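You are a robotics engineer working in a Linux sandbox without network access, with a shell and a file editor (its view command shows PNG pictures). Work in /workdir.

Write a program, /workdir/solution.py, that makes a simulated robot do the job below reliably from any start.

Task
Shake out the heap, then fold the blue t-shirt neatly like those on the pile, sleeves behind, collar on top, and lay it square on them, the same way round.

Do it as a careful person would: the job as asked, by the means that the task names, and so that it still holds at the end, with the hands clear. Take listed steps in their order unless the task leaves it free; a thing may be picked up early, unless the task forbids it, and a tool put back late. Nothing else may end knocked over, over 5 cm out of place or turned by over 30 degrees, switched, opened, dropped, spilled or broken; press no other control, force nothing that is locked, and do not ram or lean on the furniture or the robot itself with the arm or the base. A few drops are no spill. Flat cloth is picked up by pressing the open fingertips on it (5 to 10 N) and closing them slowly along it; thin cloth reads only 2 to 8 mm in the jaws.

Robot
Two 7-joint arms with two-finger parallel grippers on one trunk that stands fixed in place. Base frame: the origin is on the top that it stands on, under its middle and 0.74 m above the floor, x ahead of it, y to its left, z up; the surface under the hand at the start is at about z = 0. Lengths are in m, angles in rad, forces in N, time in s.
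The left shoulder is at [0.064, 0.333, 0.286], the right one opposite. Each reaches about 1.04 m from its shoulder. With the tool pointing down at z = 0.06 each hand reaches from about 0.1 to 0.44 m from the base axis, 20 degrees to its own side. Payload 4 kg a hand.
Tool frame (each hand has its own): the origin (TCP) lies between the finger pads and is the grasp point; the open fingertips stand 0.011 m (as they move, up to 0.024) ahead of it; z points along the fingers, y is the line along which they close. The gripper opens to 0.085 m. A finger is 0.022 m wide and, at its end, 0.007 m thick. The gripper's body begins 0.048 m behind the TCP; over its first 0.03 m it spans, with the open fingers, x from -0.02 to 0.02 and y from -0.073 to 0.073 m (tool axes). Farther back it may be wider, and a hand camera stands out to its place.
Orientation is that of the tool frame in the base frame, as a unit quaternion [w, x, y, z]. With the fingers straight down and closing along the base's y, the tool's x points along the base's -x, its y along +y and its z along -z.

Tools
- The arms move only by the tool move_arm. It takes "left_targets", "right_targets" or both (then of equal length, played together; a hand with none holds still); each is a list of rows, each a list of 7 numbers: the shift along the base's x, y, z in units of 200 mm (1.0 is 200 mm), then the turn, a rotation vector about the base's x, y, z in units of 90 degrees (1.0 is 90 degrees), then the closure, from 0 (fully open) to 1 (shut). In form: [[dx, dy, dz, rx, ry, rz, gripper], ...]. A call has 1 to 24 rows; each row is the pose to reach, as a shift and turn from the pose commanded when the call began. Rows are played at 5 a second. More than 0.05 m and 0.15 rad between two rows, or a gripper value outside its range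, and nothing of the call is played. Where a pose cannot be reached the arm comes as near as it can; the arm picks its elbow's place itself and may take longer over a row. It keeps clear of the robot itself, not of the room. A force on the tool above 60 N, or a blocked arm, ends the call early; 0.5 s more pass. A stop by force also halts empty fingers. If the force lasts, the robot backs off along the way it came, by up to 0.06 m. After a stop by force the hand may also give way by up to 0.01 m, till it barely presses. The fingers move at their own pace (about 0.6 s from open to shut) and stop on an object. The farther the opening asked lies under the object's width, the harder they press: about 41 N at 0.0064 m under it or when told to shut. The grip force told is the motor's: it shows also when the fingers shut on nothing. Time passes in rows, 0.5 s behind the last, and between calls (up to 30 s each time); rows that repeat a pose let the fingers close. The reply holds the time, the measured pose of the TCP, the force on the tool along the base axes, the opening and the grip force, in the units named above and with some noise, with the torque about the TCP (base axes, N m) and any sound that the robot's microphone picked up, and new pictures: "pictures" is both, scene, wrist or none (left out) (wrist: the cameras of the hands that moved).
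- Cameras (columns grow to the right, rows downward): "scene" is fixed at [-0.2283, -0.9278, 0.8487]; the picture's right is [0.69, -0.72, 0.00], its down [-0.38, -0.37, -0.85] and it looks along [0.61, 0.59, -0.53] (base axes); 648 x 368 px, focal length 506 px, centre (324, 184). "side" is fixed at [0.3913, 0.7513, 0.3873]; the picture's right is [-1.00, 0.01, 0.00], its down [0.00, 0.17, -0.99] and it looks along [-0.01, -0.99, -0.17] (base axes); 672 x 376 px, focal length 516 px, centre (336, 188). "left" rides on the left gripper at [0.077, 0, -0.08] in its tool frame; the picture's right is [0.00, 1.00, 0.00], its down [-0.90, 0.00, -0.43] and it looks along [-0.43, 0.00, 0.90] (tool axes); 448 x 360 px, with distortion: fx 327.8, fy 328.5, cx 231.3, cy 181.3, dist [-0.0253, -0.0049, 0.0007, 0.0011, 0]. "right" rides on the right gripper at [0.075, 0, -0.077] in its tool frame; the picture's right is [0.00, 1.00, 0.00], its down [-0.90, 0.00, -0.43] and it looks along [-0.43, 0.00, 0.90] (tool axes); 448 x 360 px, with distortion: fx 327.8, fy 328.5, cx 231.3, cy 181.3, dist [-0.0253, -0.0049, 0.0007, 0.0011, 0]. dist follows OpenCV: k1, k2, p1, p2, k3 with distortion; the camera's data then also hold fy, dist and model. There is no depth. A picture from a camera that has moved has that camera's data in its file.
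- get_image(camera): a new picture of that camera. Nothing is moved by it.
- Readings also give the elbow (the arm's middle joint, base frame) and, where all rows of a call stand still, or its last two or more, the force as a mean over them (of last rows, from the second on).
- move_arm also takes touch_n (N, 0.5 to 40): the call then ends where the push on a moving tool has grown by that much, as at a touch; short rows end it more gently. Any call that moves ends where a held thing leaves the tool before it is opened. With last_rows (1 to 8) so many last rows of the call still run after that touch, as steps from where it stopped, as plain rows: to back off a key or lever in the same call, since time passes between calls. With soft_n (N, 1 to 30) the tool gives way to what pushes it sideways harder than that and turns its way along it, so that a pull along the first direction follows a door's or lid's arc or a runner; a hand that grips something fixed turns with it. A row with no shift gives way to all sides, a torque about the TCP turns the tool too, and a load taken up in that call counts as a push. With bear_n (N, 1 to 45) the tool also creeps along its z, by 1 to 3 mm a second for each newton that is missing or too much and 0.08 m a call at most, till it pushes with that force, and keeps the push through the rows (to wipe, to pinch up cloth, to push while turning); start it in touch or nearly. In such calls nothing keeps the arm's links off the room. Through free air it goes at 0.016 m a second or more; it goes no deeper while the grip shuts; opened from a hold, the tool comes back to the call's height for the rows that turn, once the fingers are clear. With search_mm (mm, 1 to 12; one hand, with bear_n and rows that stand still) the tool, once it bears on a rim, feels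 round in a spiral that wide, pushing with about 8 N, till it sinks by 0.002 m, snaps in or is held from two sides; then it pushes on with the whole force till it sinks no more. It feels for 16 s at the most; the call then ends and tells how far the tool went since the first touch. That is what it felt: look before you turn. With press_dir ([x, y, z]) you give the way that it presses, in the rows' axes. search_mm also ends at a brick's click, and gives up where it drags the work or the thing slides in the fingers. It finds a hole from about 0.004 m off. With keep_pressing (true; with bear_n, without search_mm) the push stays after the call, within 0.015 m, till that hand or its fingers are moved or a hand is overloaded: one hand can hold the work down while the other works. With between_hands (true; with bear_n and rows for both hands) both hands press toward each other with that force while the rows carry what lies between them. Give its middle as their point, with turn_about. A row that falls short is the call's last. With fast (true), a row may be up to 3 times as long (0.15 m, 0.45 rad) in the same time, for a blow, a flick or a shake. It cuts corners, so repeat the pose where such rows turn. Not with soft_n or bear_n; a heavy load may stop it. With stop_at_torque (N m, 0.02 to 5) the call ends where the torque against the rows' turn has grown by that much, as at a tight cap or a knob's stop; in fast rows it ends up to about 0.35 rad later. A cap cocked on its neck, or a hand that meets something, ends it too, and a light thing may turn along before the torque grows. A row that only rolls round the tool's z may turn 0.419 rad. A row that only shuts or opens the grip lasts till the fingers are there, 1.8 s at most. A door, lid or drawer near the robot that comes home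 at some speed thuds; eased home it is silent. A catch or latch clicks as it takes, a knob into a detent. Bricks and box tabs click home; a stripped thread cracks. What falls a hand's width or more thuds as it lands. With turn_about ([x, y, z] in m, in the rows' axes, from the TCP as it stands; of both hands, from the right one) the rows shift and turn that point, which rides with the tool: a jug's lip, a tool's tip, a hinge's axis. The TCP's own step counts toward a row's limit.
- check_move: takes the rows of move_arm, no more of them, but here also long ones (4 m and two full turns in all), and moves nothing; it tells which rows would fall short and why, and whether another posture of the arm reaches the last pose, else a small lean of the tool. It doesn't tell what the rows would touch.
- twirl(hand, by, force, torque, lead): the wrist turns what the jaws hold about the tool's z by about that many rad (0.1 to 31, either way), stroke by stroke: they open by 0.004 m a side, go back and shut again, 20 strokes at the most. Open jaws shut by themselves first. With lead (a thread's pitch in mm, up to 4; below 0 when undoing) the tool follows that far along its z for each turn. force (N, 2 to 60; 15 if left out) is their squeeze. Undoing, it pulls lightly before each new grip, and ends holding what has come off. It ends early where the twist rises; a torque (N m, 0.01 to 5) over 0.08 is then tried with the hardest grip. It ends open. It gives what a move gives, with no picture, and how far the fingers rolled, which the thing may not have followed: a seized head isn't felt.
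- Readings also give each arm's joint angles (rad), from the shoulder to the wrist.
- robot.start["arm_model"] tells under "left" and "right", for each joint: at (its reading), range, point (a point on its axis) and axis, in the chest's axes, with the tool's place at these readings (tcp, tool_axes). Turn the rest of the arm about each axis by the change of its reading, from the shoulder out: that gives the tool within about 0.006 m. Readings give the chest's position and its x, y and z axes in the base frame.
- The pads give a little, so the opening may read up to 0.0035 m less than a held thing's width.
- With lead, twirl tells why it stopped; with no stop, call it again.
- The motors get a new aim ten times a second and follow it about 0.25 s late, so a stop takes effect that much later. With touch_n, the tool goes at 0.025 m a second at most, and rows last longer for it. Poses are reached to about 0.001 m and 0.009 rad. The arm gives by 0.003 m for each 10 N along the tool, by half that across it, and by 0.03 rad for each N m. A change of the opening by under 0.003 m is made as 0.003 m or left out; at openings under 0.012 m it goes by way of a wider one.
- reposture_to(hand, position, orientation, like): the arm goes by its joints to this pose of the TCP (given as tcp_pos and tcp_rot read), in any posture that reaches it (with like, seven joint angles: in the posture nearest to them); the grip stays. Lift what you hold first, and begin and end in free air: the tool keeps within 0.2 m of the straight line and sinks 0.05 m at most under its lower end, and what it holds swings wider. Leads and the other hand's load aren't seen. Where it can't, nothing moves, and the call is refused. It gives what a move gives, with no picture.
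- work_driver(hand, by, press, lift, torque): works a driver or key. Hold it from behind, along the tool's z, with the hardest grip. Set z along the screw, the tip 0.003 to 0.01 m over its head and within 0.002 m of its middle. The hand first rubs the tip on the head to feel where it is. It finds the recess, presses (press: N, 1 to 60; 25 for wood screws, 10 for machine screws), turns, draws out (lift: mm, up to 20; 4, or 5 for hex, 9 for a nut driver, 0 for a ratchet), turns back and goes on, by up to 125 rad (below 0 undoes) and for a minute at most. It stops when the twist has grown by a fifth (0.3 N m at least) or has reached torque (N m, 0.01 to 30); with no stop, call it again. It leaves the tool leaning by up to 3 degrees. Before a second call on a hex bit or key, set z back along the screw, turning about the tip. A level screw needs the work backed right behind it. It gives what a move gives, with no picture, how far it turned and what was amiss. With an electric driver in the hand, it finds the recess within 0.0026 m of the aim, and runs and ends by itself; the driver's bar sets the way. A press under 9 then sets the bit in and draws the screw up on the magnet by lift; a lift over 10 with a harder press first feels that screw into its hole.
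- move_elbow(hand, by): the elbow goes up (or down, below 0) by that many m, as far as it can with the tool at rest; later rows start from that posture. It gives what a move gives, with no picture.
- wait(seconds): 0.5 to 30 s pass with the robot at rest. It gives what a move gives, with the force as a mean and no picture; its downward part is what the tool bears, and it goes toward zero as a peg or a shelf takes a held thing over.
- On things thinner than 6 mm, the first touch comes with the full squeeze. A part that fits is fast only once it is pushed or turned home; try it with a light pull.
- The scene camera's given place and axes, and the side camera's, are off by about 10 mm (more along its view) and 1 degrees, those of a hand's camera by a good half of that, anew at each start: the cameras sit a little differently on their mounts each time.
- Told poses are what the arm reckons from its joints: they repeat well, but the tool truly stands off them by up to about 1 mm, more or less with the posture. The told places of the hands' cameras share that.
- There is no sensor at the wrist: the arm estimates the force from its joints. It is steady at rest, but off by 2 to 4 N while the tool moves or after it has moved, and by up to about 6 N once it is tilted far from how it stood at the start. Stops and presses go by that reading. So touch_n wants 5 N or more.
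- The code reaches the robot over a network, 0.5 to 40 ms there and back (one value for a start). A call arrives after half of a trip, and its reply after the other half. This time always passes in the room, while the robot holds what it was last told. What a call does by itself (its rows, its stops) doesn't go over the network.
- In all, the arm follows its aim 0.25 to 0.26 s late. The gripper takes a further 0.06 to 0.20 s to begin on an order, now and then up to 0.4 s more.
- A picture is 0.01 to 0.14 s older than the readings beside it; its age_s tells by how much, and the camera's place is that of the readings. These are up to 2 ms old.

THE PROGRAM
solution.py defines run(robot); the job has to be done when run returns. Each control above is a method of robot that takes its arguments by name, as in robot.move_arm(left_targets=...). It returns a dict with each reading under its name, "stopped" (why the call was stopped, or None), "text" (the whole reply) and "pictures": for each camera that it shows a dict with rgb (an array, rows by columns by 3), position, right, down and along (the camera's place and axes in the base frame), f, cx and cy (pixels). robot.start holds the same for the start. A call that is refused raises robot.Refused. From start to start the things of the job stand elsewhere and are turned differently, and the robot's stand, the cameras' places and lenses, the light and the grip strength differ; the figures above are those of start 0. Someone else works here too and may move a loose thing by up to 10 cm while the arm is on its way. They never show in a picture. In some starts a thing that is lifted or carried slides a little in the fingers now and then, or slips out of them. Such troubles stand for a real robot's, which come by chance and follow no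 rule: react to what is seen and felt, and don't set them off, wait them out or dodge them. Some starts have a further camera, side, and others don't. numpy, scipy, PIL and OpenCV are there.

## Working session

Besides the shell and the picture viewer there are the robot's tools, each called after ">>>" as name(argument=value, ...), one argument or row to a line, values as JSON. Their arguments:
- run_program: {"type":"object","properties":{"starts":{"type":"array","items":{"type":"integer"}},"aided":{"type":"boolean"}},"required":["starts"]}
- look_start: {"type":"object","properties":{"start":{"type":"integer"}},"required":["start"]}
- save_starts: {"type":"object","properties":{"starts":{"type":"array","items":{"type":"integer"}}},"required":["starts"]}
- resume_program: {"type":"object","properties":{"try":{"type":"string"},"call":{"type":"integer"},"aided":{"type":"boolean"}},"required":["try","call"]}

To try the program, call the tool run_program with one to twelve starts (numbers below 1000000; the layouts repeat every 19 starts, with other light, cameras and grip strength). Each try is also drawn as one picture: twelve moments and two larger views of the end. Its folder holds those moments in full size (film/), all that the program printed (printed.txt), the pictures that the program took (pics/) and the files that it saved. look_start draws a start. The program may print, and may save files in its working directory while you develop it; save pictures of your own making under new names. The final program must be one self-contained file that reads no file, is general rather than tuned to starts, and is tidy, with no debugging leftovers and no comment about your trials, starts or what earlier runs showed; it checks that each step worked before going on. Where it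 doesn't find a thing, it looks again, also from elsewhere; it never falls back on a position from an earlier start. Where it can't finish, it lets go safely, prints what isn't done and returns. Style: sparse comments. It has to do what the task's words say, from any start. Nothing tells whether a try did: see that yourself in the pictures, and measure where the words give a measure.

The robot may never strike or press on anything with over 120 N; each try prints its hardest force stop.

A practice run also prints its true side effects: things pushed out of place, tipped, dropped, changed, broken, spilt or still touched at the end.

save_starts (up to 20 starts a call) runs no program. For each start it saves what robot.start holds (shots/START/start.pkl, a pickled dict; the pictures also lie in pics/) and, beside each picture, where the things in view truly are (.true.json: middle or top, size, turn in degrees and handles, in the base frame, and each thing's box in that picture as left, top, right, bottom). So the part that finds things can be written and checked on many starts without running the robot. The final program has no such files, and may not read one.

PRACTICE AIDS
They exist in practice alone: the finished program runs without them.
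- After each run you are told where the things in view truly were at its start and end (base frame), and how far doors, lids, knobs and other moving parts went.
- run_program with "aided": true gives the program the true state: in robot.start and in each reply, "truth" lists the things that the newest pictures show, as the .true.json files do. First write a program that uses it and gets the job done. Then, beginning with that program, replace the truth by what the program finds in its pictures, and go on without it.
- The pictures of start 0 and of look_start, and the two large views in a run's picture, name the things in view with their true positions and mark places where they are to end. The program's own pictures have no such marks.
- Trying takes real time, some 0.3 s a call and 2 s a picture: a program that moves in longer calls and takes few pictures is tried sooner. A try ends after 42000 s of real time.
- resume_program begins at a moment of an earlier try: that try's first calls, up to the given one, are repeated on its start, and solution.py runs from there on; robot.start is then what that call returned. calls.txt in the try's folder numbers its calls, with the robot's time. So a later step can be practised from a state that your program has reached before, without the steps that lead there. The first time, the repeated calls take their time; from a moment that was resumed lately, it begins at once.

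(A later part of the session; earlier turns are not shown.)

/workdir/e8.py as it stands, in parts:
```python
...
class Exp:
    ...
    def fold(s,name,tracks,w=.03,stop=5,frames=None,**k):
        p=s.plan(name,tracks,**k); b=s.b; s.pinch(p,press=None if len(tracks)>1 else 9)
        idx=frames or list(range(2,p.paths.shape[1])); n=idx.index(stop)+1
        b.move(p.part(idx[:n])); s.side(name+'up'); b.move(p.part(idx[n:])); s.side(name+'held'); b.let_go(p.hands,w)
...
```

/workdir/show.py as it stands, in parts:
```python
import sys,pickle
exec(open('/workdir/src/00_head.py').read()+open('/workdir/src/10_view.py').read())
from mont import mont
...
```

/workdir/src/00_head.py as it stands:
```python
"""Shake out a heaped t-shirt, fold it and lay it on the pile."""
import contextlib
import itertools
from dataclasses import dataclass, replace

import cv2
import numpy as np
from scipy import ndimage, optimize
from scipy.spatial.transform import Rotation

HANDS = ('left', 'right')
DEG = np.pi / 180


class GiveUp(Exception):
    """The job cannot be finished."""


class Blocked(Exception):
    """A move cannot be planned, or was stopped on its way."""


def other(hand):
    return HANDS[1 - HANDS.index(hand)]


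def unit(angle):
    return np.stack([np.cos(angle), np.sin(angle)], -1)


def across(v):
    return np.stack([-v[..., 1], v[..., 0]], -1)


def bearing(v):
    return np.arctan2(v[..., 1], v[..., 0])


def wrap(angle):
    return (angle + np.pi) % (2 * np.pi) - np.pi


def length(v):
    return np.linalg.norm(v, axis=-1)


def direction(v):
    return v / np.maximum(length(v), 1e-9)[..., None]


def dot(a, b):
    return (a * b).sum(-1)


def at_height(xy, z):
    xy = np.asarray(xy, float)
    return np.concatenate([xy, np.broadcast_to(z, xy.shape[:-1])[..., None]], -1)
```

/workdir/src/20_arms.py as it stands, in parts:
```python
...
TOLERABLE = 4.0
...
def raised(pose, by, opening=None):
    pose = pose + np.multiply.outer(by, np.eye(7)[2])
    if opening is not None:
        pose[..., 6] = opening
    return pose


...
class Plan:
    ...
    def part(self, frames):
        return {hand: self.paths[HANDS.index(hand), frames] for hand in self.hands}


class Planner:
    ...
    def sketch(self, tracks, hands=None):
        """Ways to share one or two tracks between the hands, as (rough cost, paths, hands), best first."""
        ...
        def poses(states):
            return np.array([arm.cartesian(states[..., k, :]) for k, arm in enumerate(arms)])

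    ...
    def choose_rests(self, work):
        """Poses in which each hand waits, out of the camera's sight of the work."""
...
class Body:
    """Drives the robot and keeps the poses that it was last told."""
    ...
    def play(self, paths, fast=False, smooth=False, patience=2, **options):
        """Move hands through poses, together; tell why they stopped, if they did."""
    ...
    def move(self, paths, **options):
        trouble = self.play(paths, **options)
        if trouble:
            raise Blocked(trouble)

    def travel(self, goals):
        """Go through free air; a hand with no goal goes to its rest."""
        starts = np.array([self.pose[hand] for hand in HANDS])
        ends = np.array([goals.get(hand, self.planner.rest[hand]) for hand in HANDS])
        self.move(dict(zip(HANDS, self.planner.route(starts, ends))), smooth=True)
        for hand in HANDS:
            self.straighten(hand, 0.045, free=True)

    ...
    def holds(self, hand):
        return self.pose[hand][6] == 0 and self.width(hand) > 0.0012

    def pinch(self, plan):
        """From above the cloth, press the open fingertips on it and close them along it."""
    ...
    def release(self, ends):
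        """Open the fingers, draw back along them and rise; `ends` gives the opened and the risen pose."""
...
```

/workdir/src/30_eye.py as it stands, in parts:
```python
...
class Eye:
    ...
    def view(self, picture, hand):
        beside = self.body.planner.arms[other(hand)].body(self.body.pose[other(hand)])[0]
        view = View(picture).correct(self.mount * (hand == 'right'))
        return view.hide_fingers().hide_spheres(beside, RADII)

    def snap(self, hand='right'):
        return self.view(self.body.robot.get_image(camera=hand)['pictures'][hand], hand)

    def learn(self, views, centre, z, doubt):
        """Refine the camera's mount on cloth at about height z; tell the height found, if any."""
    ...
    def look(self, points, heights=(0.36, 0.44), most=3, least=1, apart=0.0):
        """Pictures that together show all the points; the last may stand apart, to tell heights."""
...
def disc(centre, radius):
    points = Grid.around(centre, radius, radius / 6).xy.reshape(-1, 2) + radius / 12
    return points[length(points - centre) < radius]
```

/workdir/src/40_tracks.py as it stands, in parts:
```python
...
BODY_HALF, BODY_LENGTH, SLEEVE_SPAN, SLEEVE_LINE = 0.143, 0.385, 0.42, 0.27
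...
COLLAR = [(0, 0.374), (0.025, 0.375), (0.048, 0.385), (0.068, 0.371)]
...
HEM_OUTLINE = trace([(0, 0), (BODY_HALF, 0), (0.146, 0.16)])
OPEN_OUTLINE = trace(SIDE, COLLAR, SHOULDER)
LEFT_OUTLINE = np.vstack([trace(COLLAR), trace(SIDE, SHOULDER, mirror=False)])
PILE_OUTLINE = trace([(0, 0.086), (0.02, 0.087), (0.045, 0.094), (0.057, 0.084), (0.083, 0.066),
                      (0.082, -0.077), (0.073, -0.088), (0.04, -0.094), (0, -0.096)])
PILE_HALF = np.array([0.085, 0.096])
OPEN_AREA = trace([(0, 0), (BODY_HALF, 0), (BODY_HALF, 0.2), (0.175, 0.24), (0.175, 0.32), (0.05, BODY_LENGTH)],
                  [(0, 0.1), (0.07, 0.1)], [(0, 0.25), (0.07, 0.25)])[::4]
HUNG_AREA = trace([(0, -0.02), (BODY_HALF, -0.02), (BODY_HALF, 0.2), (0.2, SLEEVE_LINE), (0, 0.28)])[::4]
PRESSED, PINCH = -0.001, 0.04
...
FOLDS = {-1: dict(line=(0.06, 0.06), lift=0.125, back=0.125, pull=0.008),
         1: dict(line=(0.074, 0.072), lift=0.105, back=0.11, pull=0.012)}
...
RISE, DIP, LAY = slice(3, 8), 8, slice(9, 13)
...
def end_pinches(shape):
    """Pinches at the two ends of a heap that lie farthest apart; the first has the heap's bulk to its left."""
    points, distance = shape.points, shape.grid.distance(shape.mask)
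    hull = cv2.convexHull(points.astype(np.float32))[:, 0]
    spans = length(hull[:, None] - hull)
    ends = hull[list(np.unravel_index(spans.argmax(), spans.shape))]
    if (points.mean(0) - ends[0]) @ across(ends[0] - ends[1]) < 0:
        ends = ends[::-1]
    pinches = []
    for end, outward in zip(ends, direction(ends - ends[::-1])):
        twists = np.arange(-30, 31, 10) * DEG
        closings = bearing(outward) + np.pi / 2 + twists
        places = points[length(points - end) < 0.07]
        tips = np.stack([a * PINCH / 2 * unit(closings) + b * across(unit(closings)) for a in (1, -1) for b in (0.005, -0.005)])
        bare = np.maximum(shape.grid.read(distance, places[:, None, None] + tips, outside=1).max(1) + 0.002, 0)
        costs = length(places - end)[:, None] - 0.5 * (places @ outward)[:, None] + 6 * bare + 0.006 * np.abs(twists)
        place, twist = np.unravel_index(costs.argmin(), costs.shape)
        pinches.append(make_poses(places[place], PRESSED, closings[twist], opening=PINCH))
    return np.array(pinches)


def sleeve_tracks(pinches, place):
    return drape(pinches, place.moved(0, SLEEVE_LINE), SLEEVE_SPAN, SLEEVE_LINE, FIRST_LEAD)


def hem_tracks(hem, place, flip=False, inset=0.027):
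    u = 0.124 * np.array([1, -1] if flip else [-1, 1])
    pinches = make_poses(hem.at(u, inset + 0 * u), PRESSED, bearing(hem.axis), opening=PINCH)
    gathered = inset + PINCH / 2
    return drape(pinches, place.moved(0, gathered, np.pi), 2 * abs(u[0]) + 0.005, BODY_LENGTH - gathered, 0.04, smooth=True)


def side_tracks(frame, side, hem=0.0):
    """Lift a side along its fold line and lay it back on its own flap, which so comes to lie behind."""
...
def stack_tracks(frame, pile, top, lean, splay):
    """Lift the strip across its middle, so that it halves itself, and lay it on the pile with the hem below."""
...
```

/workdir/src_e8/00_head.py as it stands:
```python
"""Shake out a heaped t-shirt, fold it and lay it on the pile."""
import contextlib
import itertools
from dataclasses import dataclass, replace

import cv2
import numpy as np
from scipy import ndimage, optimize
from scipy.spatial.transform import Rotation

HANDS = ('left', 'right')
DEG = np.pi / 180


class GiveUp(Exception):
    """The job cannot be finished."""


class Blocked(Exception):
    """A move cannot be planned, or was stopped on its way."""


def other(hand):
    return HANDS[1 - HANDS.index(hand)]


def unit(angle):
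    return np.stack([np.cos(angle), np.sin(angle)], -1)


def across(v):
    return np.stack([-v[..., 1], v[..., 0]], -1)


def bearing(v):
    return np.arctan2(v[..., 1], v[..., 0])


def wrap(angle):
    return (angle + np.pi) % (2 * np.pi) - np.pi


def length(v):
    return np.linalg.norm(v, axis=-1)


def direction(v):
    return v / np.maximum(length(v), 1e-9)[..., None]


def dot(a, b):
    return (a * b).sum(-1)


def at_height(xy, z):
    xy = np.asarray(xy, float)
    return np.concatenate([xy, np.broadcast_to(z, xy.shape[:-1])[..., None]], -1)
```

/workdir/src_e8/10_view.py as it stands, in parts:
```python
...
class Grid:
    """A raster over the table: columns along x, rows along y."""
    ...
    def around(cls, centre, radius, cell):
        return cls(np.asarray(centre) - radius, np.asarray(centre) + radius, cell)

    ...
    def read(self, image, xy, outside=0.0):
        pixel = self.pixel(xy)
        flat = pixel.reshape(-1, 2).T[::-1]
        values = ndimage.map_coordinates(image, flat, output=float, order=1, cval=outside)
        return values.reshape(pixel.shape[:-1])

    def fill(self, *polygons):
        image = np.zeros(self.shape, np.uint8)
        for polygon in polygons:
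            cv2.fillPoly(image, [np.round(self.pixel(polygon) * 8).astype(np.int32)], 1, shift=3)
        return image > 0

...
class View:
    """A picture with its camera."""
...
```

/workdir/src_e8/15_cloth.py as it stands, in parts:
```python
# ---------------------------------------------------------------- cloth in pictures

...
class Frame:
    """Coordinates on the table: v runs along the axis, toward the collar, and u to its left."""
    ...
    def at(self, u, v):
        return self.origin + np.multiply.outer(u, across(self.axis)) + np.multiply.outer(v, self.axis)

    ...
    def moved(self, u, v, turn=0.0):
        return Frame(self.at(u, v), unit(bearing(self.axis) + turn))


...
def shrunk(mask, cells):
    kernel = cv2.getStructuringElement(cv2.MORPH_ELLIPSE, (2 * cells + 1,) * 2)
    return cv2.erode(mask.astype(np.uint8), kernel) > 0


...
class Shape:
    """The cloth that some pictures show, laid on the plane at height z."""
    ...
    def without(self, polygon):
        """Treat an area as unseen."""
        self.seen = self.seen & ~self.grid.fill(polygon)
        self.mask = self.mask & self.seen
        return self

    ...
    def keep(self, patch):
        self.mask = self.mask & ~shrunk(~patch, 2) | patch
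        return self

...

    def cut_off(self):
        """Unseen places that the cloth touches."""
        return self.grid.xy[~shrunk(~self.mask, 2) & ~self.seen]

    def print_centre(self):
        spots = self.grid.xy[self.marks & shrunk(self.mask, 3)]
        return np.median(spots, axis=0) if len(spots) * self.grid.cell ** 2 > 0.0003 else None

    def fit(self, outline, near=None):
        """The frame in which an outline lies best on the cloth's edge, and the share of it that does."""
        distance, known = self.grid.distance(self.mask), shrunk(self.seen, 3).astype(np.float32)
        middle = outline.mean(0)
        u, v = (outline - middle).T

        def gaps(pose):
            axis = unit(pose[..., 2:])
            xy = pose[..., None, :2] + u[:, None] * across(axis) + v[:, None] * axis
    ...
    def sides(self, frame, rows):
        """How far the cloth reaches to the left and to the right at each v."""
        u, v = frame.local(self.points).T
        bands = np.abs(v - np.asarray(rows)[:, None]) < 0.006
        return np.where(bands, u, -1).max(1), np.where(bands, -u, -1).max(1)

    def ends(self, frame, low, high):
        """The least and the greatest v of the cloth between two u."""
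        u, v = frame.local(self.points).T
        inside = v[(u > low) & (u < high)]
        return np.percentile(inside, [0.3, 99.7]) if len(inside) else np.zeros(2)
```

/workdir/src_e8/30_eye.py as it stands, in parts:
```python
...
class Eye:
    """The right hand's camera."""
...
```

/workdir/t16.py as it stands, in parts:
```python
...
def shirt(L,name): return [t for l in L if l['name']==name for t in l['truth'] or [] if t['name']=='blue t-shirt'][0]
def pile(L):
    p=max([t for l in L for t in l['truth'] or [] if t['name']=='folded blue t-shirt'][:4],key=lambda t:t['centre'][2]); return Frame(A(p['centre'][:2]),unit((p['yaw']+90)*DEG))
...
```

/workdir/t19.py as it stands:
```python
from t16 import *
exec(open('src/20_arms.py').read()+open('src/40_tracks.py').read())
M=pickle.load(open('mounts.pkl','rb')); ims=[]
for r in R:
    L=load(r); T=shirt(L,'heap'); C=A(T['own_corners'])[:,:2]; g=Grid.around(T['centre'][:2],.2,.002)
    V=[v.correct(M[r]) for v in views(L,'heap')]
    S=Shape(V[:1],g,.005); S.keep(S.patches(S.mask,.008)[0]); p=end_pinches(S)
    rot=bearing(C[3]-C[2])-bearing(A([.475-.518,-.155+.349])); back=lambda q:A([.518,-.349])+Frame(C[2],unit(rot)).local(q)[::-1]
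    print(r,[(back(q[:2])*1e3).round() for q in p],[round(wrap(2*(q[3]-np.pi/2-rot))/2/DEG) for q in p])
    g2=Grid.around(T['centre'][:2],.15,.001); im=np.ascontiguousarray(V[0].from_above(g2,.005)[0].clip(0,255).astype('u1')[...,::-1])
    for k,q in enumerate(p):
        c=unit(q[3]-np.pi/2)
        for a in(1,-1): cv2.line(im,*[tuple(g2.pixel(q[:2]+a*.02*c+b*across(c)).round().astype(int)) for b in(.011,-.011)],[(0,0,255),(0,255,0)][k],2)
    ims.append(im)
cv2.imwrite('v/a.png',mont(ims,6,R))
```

View /workdir/v/a.png

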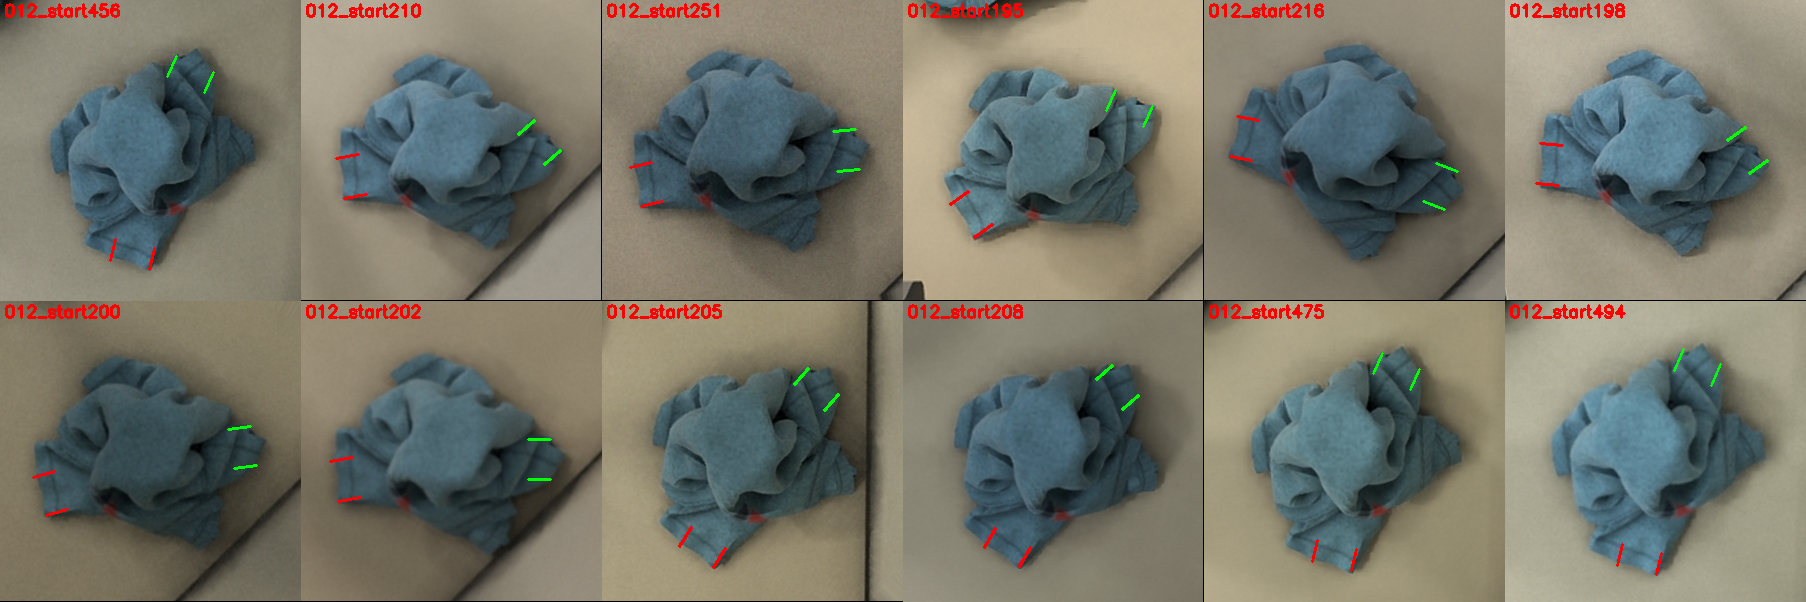

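```bash
cd /workdir && python3 - <<'E'
s=open('src/40_tracks.py').read()
a=s.index("        twists = np.arange(-30"); b=s.index("        place, twist =")
s=s[:a]+'''        twists = np.arange(-15, 16, 5) * DEG
        closings = bearing(outward) + np.pi / 2 + twists
        places = points[length(points - end) < 0.06]
        aim = end + 0.015 * direction(places[length(places - end) < 0.025].mean(0) - end)
        tips = np.stack([a * PINCH / 2 * unit(closings) - b * outward for a in (1, -1) for b in (0, 0.008)])
        bare = np.maximum(shape.grid.read(distance, places[:, None, None] + tips, outside=1).max(1) + 0.001, 0)
        costs = (length(places - aim) - 0.5 * places @ outward)[:, None] + 3 * bare + 0.012 * np.abs(twists)
'''+s[b:]
open('src/40_tracks.py','w').write(s)
E
sed -i 's/S=Shape(V\[:1\],g,.005)/S=Shape(V,g,.005)/' t19.py; python3 t19.py
cat > src/50_job.py <<'E'
# ---------------------------------------------------------------- the job

class Job:
    def __init__(self, robot):
        self.start, self.body = robot.start, Body(robot)
        self.planner, self.eye = self.body.planner, Eye(self.body)
        self.work = self.planner.posts[:2, :2].mean(0) + [0.26, 0]
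        self.pile, self.top, self.shirt, self.shape = None, 0.0, None, None
        self.places, self.posture, self.clutter = [], None, []
        self.undone = 'the shirt is not shaken out, folded or stacked'

    # ---- the table

    def find_wall(self):
        views = [self.eye.view(self.start['pictures'][hand], hand) for hand in HANDS]
        fixed = [View(picture) for name, picture in self.start['pictures'].items() if name not in HANDS]
        bases = self.planner.posts[:2, :2]
        self.planner.wall = find_wall(views, bases) or find_wall(views + fixed, bases)
        if self.planner.wall is None:
            raise GiveUp("the table's far edge is not to be seen")
        self.planner.choose_rests(self.work)
        return views, fixed

    def survey(self, views, fixed=()):
        """Look over the table till it shows both the pile and the loose shirt."""
        grid, (normal, offset) = Grid((-0.45, -0.85), (0.85, 0.65), 0.004), self.planner.wall
        near = disc(self.work, 0.33)
        views = views + self.eye.look(near[(near @ normal < offset) & (near[:, 0] > 0.1)])
        table = (grid.xy @ normal < offset) & (length(grid.xy - self.planner.arms['right'].base) < 0.85)
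        hints = sum(Shape([view], grid, 0.03).mask for view in fixed) + np.exp(-length(grid.xy - self.work) / 0.2)
        for _ in range(12):
            shape = Shape(views, grid, 0.02)
            shape.mask &= table
            self.pile = self.pile or self.fit_pile(shape, 0.8)
            wanted = ~shrunk(~shape.keep(sum(shape.patches(shape.mask, 0.001)) > 0).mask, 25) * 2 + hints
            if self.pile:
                patches = shape.patches(shape.without(self.footprint(0.03)).mask, 0.006)
                if patches:
                    self.shirt = grid.xy[patches[0]].mean(0)
                    return self.note_clutter(shape)
            wanted = wanted * (table & ~shape.seen)
            target = grid.xy.reshape(-1, 2)[cv2.GaussianBlur(wanted, (0, 0), 15).argmax()]
            views += self.eye.look(disc(target, 0.14), most=1)
            table &= (length(grid.xy - target) > 0.07) | Shape(views[-1:], grid, 0.02).seen
        raise GiveUp('the loose shirt is not to be seen' if self.pile else 'the pile is not to be seen')

    def note_clutter(self, shape):
        """Dark things that stand near the work are kept clear of."""
        for patch in shape.patches(shrunk(shape.dark & ~shape.mask, 2), 0.003):
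            points = shape.grid.xy[patch]
            points = points[self.room(points) > 0.03]
            if len(points) > 0.6 * patch.sum() and length(points.mean(0) - self.pile.origin) > 0.25:
                post = [*points.mean(0), 0.08, 0.09]
                self.planner.posts = np.vstack([self.planner.posts, post])
                self.clutter.append(post)

    def footprint(self, margin):
        return self.pile.at(*((PILE_HALF + margin) * [[1, 1], [1, -1], [-1, -1], [-1, 1]]).T)

    def room(self, xy):
        """Distance to what is in the way; the table is trusted only between the things that stand on it."""
        normal, offset = self.planner.wall
        posts = np.vstack([self.planner.posts[:4], *self.clutter])
        known, beside = np.vstack([posts[:3, :2], self.pile.origin]), across(normal)
        return np.min([offset - xy @ normal, (length(xy[..., None, :] - posts[:, :2]) - posts[:, 2]).min(-1),
                       length(np.maximum(np.abs(self.pile.local(xy)) - PILE_HALF, 0)) - 0.012,
                       xy @ normal - (known @ normal).min() + 0.04, xy @ beside - (known @ beside).min() + 0.08,
                       (known @ beside).max() + 0.08 - xy @ beside], 0)

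    # ---- the pile

    @staticmethod
    def fit_pile(shape, least):
        """The pile's frame, if its outline shows with the print below the middle."""
        frame, share = shape.fit(PILE_OUTLINE)
        logo = shape.print_centre(frame.origin, 0.06) if share > least else None
        if logo is None:
            return None
        quarters = np.round(wrap(bearing(frame.origin - logo) - bearing(frame.axis)) / (np.pi / 2))
        return shape.fit(PILE_OUTLINE, frame.moved(0, 0, quarters * np.pi / 2))[0] if quarters else frame

    def measure_pile(self):
        for attempt in range(3):
            centre, first = self.pile.origin, not self.top
            count = 3 if first else 1 + (attempt > 0)
            views = self.eye.look(disc(centre, 0.12), (0.24, 0.32 + 0.05 * attempt), count, count, apart=0.14 * first)
            height = self.eye.learn(views, centre, 0.036, 0.03) if first else self.top - 0.005
            self.pile = height and self.fit_pile(Shape(views, Grid.around(centre, 0.25, 0.002), height - 0.006), 0.85)
            if self.pile:
                self.top = height + 0.005
                return
            self.survey(views)
        raise GiveUp('the pile cannot be measured')

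    def choose_places(self):
        """How the hands can lay the shirt on the pile, and where they can fold it, best first."""
        def lay_cost(posture):
            tracks = stack_tracks(self.pile, self.pile, self.top, *posture)
            lay = self.planner.plan([poses[LAY] for poses in tracks], HANDS[::-1], tries=2)
            return lay.cost + lay.strain + ((posture[0] - 10 * DEG) / 0.4) ** 2 + (posture[1] / 0.25) ** 2

        self.posture = min(itertools.product(np.array([10, -15, -40]) * DEG, np.array([10, 20, 30]) * DEG), key=lay_cost)
        self.places, centres = [], self.centres(0.03, 0.14)[:70]
        for turn in np.arange(24) * 15 * DEG:
            best = min([60] + [cost + 8 for cost, _ in self.places]), None
            for centre in centres:
                place = Frame(centre, unit(turn)).moved(0, -BODY_LENGTH / 2)
                best = min(best, (self.place_cost(place, best[0]), place), key=lambda option: option[0])
            if best[1]:
                self.places.append(best)
        if not self.places:
            raise GiveUp('there is no place to fold the shirt from which both hands reach the pile')
        self.places.sort(key=lambda option: option[0])

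    def centres(self, step, clear):
        centres = Grid.around(self.work, 0.36, step).xy.reshape(-1, 2)
        centres = centres[self.room(centres) > clear]
        return centres[length(centres - self.work).argsort()]

    def place_cost(self, place, limit):
        sleeves = np.maximum(np.abs(OPEN_AREA[:, 0]) - BODY_HALF, 0) / 2
        room = (self.room(place.at(*OPEN_AREA.T)) + sleeves).min()
        cost = (max(0.03 - room, 0) / 0.012) ** 2 if room > 0 else np.inf
        steps = [(lambda: stack_tracks(place, self.pile, self.top, *self.posture), [1, 4, 5, 6, 9, 12], HANDS[::-1]),
                 (lambda: hem_tracks(place, place), [7, 10, 13, 14], None),
                 (lambda: side_tracks(place, -1), [1, 5, 9], None), (lambda: side_tracks(place, 1), [1, 5, 9], None)]
        for tracks, frames, hands in steps:
            if cost < limit:
                cost += self.planner.sketch([poses[frames] for poses in tracks()], hands)[0][0]
        return cost

    def rough(self, tracks):
        return self.planner.sketch([poses[[1, 5, 7, 10, 12]] for poses in tracks])[0][0]

    # ---- the shirt

    def see_shirt(self, centre, radius, z=0.005, least=1):
        """Look at the loose shirt till all of it has been seen."""
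        heights = (0.28, 0.34) if radius < 0.15 else (0.36, 0.44)
        views = self.eye.look(disc(centre, radius), heights, 2, least)
        if least > 1 and radius > 0.15:
            self.eye.learn(views, centre, 0.009, 0.006)
        for _ in range(4):
            grid = Grid.around(centre, 0.4, 0.002)
            shape = Shape(views, grid, z)
            seen = shape.seen | grid.fill(self.footprint(0.03))
            patches = shape.patches(shape.without(self.footprint(0.012)).mask, 0.006)
            if patches:
                self.shape, self.shirt = shape.keep(patches[0]), grid.xy[patches[0]].mean(0)
                unseen = grid.xy[~shrunk(~shape.mask, 2) & ~seen]
                if len(unseen) < 10:
                    return shape
                views += self.eye.look(np.vstack([unseen[::5], self.shirt]), most=1)
            else:
                self.survey([])
                centre, views = self.shirt, self.eye.look(disc(self.shirt, 0.2), most=2)
        raise Mishap('the shirt is not to be seen whole')

    def has_moved(self):
        """Whether the hands' cameras show bare table where the shirt was last seen."""
        inner = shrunk(self.shape.mask, 7)
        shapes = [Shape([self.eye.snap(hand)], self.shape.grid, 0.005) for hand in HANDS]
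        bare = np.any([shrunk(shape.seen & ~shape.mask, 5) for shape in shapes], 0)
        return (inner & bare).sum() * self.shape.grid.cell ** 2 > 0.0008

    def best_plan(self, options, hands=None):
        """Plan the first of some pairs of tracks that the arms can follow; tell its number too."""
        plans = []
        for tracks in options:
            plans.append(self.planner.plan(tracks, hands))
            if plans[-1].strain < TOLERABLE:
                break
        k = int(np.argmin([plan.strain for plan in plans]))
        if plans[k].strain > 5 * TOLERABLE:
            raise Blocked('the hands cannot follow the way that the cloth must go')
        return plans[k], k

    def take(self, plan):
        self.body.travel(plan.part(0))
        if self.has_moved():
            raise Again('the shirt has been moved')
        self.body.pinch(plan)
        if not all(map(self.body.holds, HANDS)):
            self.body.release({hand: (poses[1], poses[0]) for hand, poses in plan.part([0, 1]).items()})
            raise Again('a pinch caught no cloth')

    def carry(self, plan, frames, **options):
        self.body.move(plan.part(frames), **options)
        if not all(map(self.body.holds, HANDS)):
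            raise Mishap('the cloth slipped from a hand')

    def shake_and_lay(self, plan):
        self.carry(plan, [DIP, DIP - 1, DIP, DIP - 1, DIP - 1], fast=True)
        self.body.move(plan.part(LAY))
        self.body.release(plan.part([-2, -1]))

    def hang_by_ends(self, shape):
        """Take the heap by its two ends, stretch it between the hands and shake it out."""
        pinches, options, centres = end_pinches(shape), [], self.centres(0.04, 0.13)
        for turn in np.arange(18) * 20 * DEG:
            places = [Frame(centre, unit(turn)).moved(0, -0.14) for centre in centres]
            rooms = np.array([self.room(place.at(*HUNG_AREA.T)).min() for place in places])
            options += [(self.rough(sleeve_tracks(pinches, places[k])) + (max(0.035 - rooms[k], 0) / 0.012) ** 2, places[k])
                        for k in np.argsort(-rooms)[:4]]
        options = [(cost + min(later + self.rough(hem_tracks(place, final)) for later, final in self.places[:5]), place)
                   for cost, place in sorted(options, key=lambda option: option[0])[:12]]
        places = [place for _, place in sorted(options, key=lambda option: option[0])[:3]]
        plan, k = self.best_plan(sleeve_tracks(pinches, place) for place in places)
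        self.take(plan)
        self.shirt = places[k].at(0, 0.14)
        self.carry(plan, RISE)
        self.shake_and_lay(plan)

    def hang_by_hem(self, hem, flip):
        """Take the hem's corners, shake the shirt and lay it where it is to be folded."""
        places = sorted(self.places[:8], key=lambda option: option[0] + self.rough(hem_tracks(hem, option[1], flip)))
        plan, k = self.best_plan(hem_tracks(hem, place, flip) for _, place in places[:3])
        self.take(plan)
        self.shirt = places[k][1].at(0, BODY_LENGTH / 2)
        self.planner.choose_rests(self.shirt)
        self.carry(plan, RISE)
        self.shake_and_lay(plan)

    def spread(self):
        """Shake the shirt out till it lies open with its print up; tell its frame."""
        radius, by_hem = 0.12, 0
        for _ in range(10):
            try:
                shape = self.see_shirt(self.shirt, radius, least=2)
                radius = 0.21
                (frame, whole), (hem, straight) = shape.fit(OPEN_OUTLINE), shape.fit(HEM_OUTLINE)
                face_up = whole > 0.75 and shape.print_centre(frame.at(0, 0.265), 0.05) is not None
                if by_hem and face_up and (shape.ends(frame, -0.1, 0.1)[0] < 0.03 or by_hem > 1):
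                    return frame
                if straight > 0.7:
                    self.hang_by_hem(hem, flip=whole > 0.75 and not face_up)
                    by_hem += 1
                else:
                    self.hang_by_ends(shape)
            except Again as reason:
                print(f'Looking again: {reason}.')
            except (Mishap, Blocked) as reason:
                print(f'Starting anew: {reason}.')
                self.put_down()
        raise GiveUp('the shirt does not come to lie open')

    def follow(self, frame, outline, least):
        """Find the shirt's frame again after a fold."""
        shape = self.see_shirt(frame.at(0, BODY_LENGTH / 2), 0.2, z=0.008)
        frame, share = shape.fit(outline, frame)
        if share < least:
            frame, share = shape.fit(outline)
        if share < least:
            raise Mishap('the shirt has lost its shape')
        return frame

    def fold_side(self, frame, side):
        """Fold one side behind, sleeve and all; tell the shirt's frame after that."""
        line = np.array(FOLDS[side]['line'])
        for _ in range(4):
            u = side * line[0]
            hem = self.shape.ends(frame, u - 0.02, u + 0.02)[0]
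            try:
                plan, _ = self.best_plan([side_tracks(frame, side, hem)])
                self.take(plan)
                self.carry(plan, slice(3, 6))
                self.body.move(plan.part(slice(6, -2)))
                self.body.release(plan.part([-2, -1]))
            except Again as reason:
                print(f'Looking again: {reason}.')
            frame = self.follow(frame, LEFT_OUTLINE, 0.7) if side < 0 else self.find_strip(frame)
            edge = self.shape.sides(frame, np.linspace(0.06, 0.33, 19))[side < 0]
            if edge.max() < line.max() + 0.035:
                return frame
        raise Mishap('a side does not stay folded behind')

    def find_strip(self, frame):
        """The frame of the shirt with both sides folded: on its print, along its edges."""
        shape = self.see_shirt(frame.at(0, BODY_LENGTH / 2), 0.2, z=0.01)
        logo = shape.print_centre(self.shirt, 0.2)
        if logo is None:
            raise Mishap('the print is no longer on top')
        frame = Frame(logo, frame.axis).moved(0, -0.267)
        rows = np.linspace(0.06, 0.32, 14)
        for _ in range(2):
            left, right = shape.sides(frame, rows)
            slope = np.polyfit(rows, np.clip(left, 0, 0.1) - np.clip(right, 0, 0.1), 1)[0] / 2
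            frame = frame.moved(0, 0.267, slope).moved(0, -0.267)
        return frame.moved(0, shape.ends(frame, -0.02, 0.02)[1] - COLLAR[0][1])

    def stack(self, frame):
        """Halve the strip and lay it on the pile."""
        self.measure_pile()
        for _ in range(3):
            left, right = self.shape.sides(frame, np.linspace(0.15, 0.32, 10))
            middle = frame.moved(np.median(left - right) / 2, 0)
            try:
                plan, _ = self.best_plan([stack_tracks(middle, self.pile, self.top, *self.posture)], HANDS[::-1])
                self.take(plan)
                break
            except Again as reason:
                print(f'Looking again: {reason}.')
                frame = self.find_strip(frame)
        else:
            raise Mishap('the strip cannot be taken up')
        self.carry(plan, slice(3, 5))
        self.carry(plan, slice(5, RISE.stop))
        self.body.move(plan.part(LAY))
        self.body.release(plan.part([-2, -1]))

    def faults(self):
        """What is amiss with the shirt on the pile."""
        views = self.eye.look(disc(self.pile.origin, 0.13), (0.3, 0.38), 2, 2)
        shape = Shape(views, Grid.around(self.pile.origin, 0.3, 0.002), self.top + 0.012)
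        self.shape = shape.keep(shape.patches(shape.mask, 0)[0])
        local = self.pile.local(shape.points)
        low, high = np.percentile(local, [0.3, 99.7], axis=0)
        found = {'it is larger than those on the pile': (high - low - 2 * PILE_HALF).max() > 0.025,
                 'it is not square on the pile': (np.maximum(high, -low) - PILE_HALF).max() > 0.025,
                 'its print is not in the middle': shape.print_centre(self.pile.at(0, -0.02), 0.035) is None}
        return [fault for fault, present in found.items() if present]

    def put_down(self):
        """Lay what a hand still holds on the open table, and bring both hands up."""
        body = self.body
        for hand in HANDS:
            if body.pose[hand][6] == 0 and not body.holds(hand):
                body.play({hand: raised(body.pose[hand], 0.002, PINCH)})
        holders = [hand for hand in HANDS if body.holds(hand)]
        if holders and min(body.pose[hand][2] for hand in holders) > 0.15:
            with contextlib.suppress(Blocked):
                self.lay_loose(holders)
        body.release({hand: (raised(pose, 0.002, PINCH), raised(pose, max(0.13 - pose[2], 0.04), PINCH))
                      for hand, pose in body.pose.items()})

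    def lay_loose(self, holders):
        """Draw hanging cloth out along the table, so that it lies long and loose."""
        body, place = self.body, self.places[0][1]
        shifts = np.zeros((3, 7))
        shifts[:, :3] = at_height(place.at(0, np.array([0.34, 0.25, 0.03])), np.array([0.45, 0.3, 0.02]))
        middle = np.append(np.mean([body.pose[hand][:3] for hand in holders], 0), np.zeros(4))
        tracks = [body.pose[hand] - middle + shifts for hand in holders]
        plan, _ = self.best_plan([tracks], tuple(holders))
        body.play({hand: raised(body.pose[hand], max(0.4 - body.pose[hand][2], 0.01)) for hand in holders})
        body.travel(plan.part(0))
        self.shirt = place.at(0, BODY_LENGTH / 2)
        body.move(plan.part([1, 2]))

    def do(self):
        self.survey(*self.find_wall())
        self.measure_pile()
        self.choose_places()
        for _ in range(3):
            try:
                frame = self.spread()
                self.undone = 'the shirt is not folded or stacked'
                frame = self.fold_side(self.fold_side(frame, -1), 1)
                self.undone = 'the shirt is not stacked'
                self.stack(frame)
            except (Mishap, Blocked) as reason:
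                print(f'Starting anew: {reason}.')
                self.put_down()
                continue
            self.undone = 'the shirt on the pile has not been checked'
            faults = self.faults()
            self.undone = faults and 'the shirt lies on the pile, but ' + ' and '.join(faults)
            return
        raise GiveUp('the folds do not hold')


def run(robot):
    job = Job(robot)
    try:
        job.do()
    except (GiveUp, Mishap, Blocked, robot.Refused) as reason:
        print(f'Stopped: {reason}.')
        if job.planner.wall:
            with contextlib.suppress(Blocked, robot.Refused):
                job.put_down()
    print(f'Not done: {job.undone}.' if job.undone else 'The shirt lies folded on the pile.')
E
python3 - <<'E'
s=open('/workdir/src/15_cloth.py').read()
a=s.index("    def cut_off"); b=s.index("    def fit(self")
s=s[:a]+'''    def print_centre(self, near, radius):
        """The middle of the print's bright parts around a place, if they show there."""
        spots = self.grid.xy[self.marks & shrunk(self.mask, 3) & (length(self.grid.xy - near) < radius)]
        return np.median(spots, axis=0) if len(spots) * self.grid.cell ** 2 > 0.0003 else None

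'''+s[b:]
s=s.replace("self.mask = self.mask & ~shrunk(~patch, 2) | patch","self.mask = self.mask & patch")
open('/workdir/src/15_cloth.py','w').write(s)
s=open('/workdir/src/00_head.py').read()
s=s.replace("from dataclasses import dataclass, replace","from dataclasses import dataclass").replace('''def other(hand)''','''class Mishap(Exception):
    """The shirt is no longer as the work needs it."""


class Again(Exception):
    """A step was not begun, and can be tried after a new look."""


def other(hand)''')
open('/workdir/src/00_head.py','w').write(s)
E
```

```text
012_start456 [array([ 457., -156.]), array([ 513., -344.])] [13, 13]
012_start210 [array([ 457., -158.]), array([ 516., -344.])] [14, 19]
012_start251 [array([ 456., -150.]), array([ 518., -348.])] [13, 18]
012_start195 [array([ 457., -155.]), array([ 514., -341.])] [13, 13]
012_start216 [array([ 458., -151.]), array([ 518., -347.])] [14, 14]
012_start198 [array([ 459., -157.]), array([ 516., -345.])] [12, 12]
012_start200 [array([ 457., -150.]), array([ 520., -347.])] [14, 19]
012_start202 [array([ 460., -154.]), array([ 519., -345.])] [-2, 18]
012_start205 [array([ 456., -152.]), array([ 518., -345.])] [14, 19]
012_start208 [array([ 457., -154.]), array([ 516., -347.])] [14, 19]
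012_start475 [array([ 455., -154.]), array([ 515., -346.])] [14, 14]
012_start494 [array([ 459., -150.]), array([ 515., -348.])] [12, 17]
```

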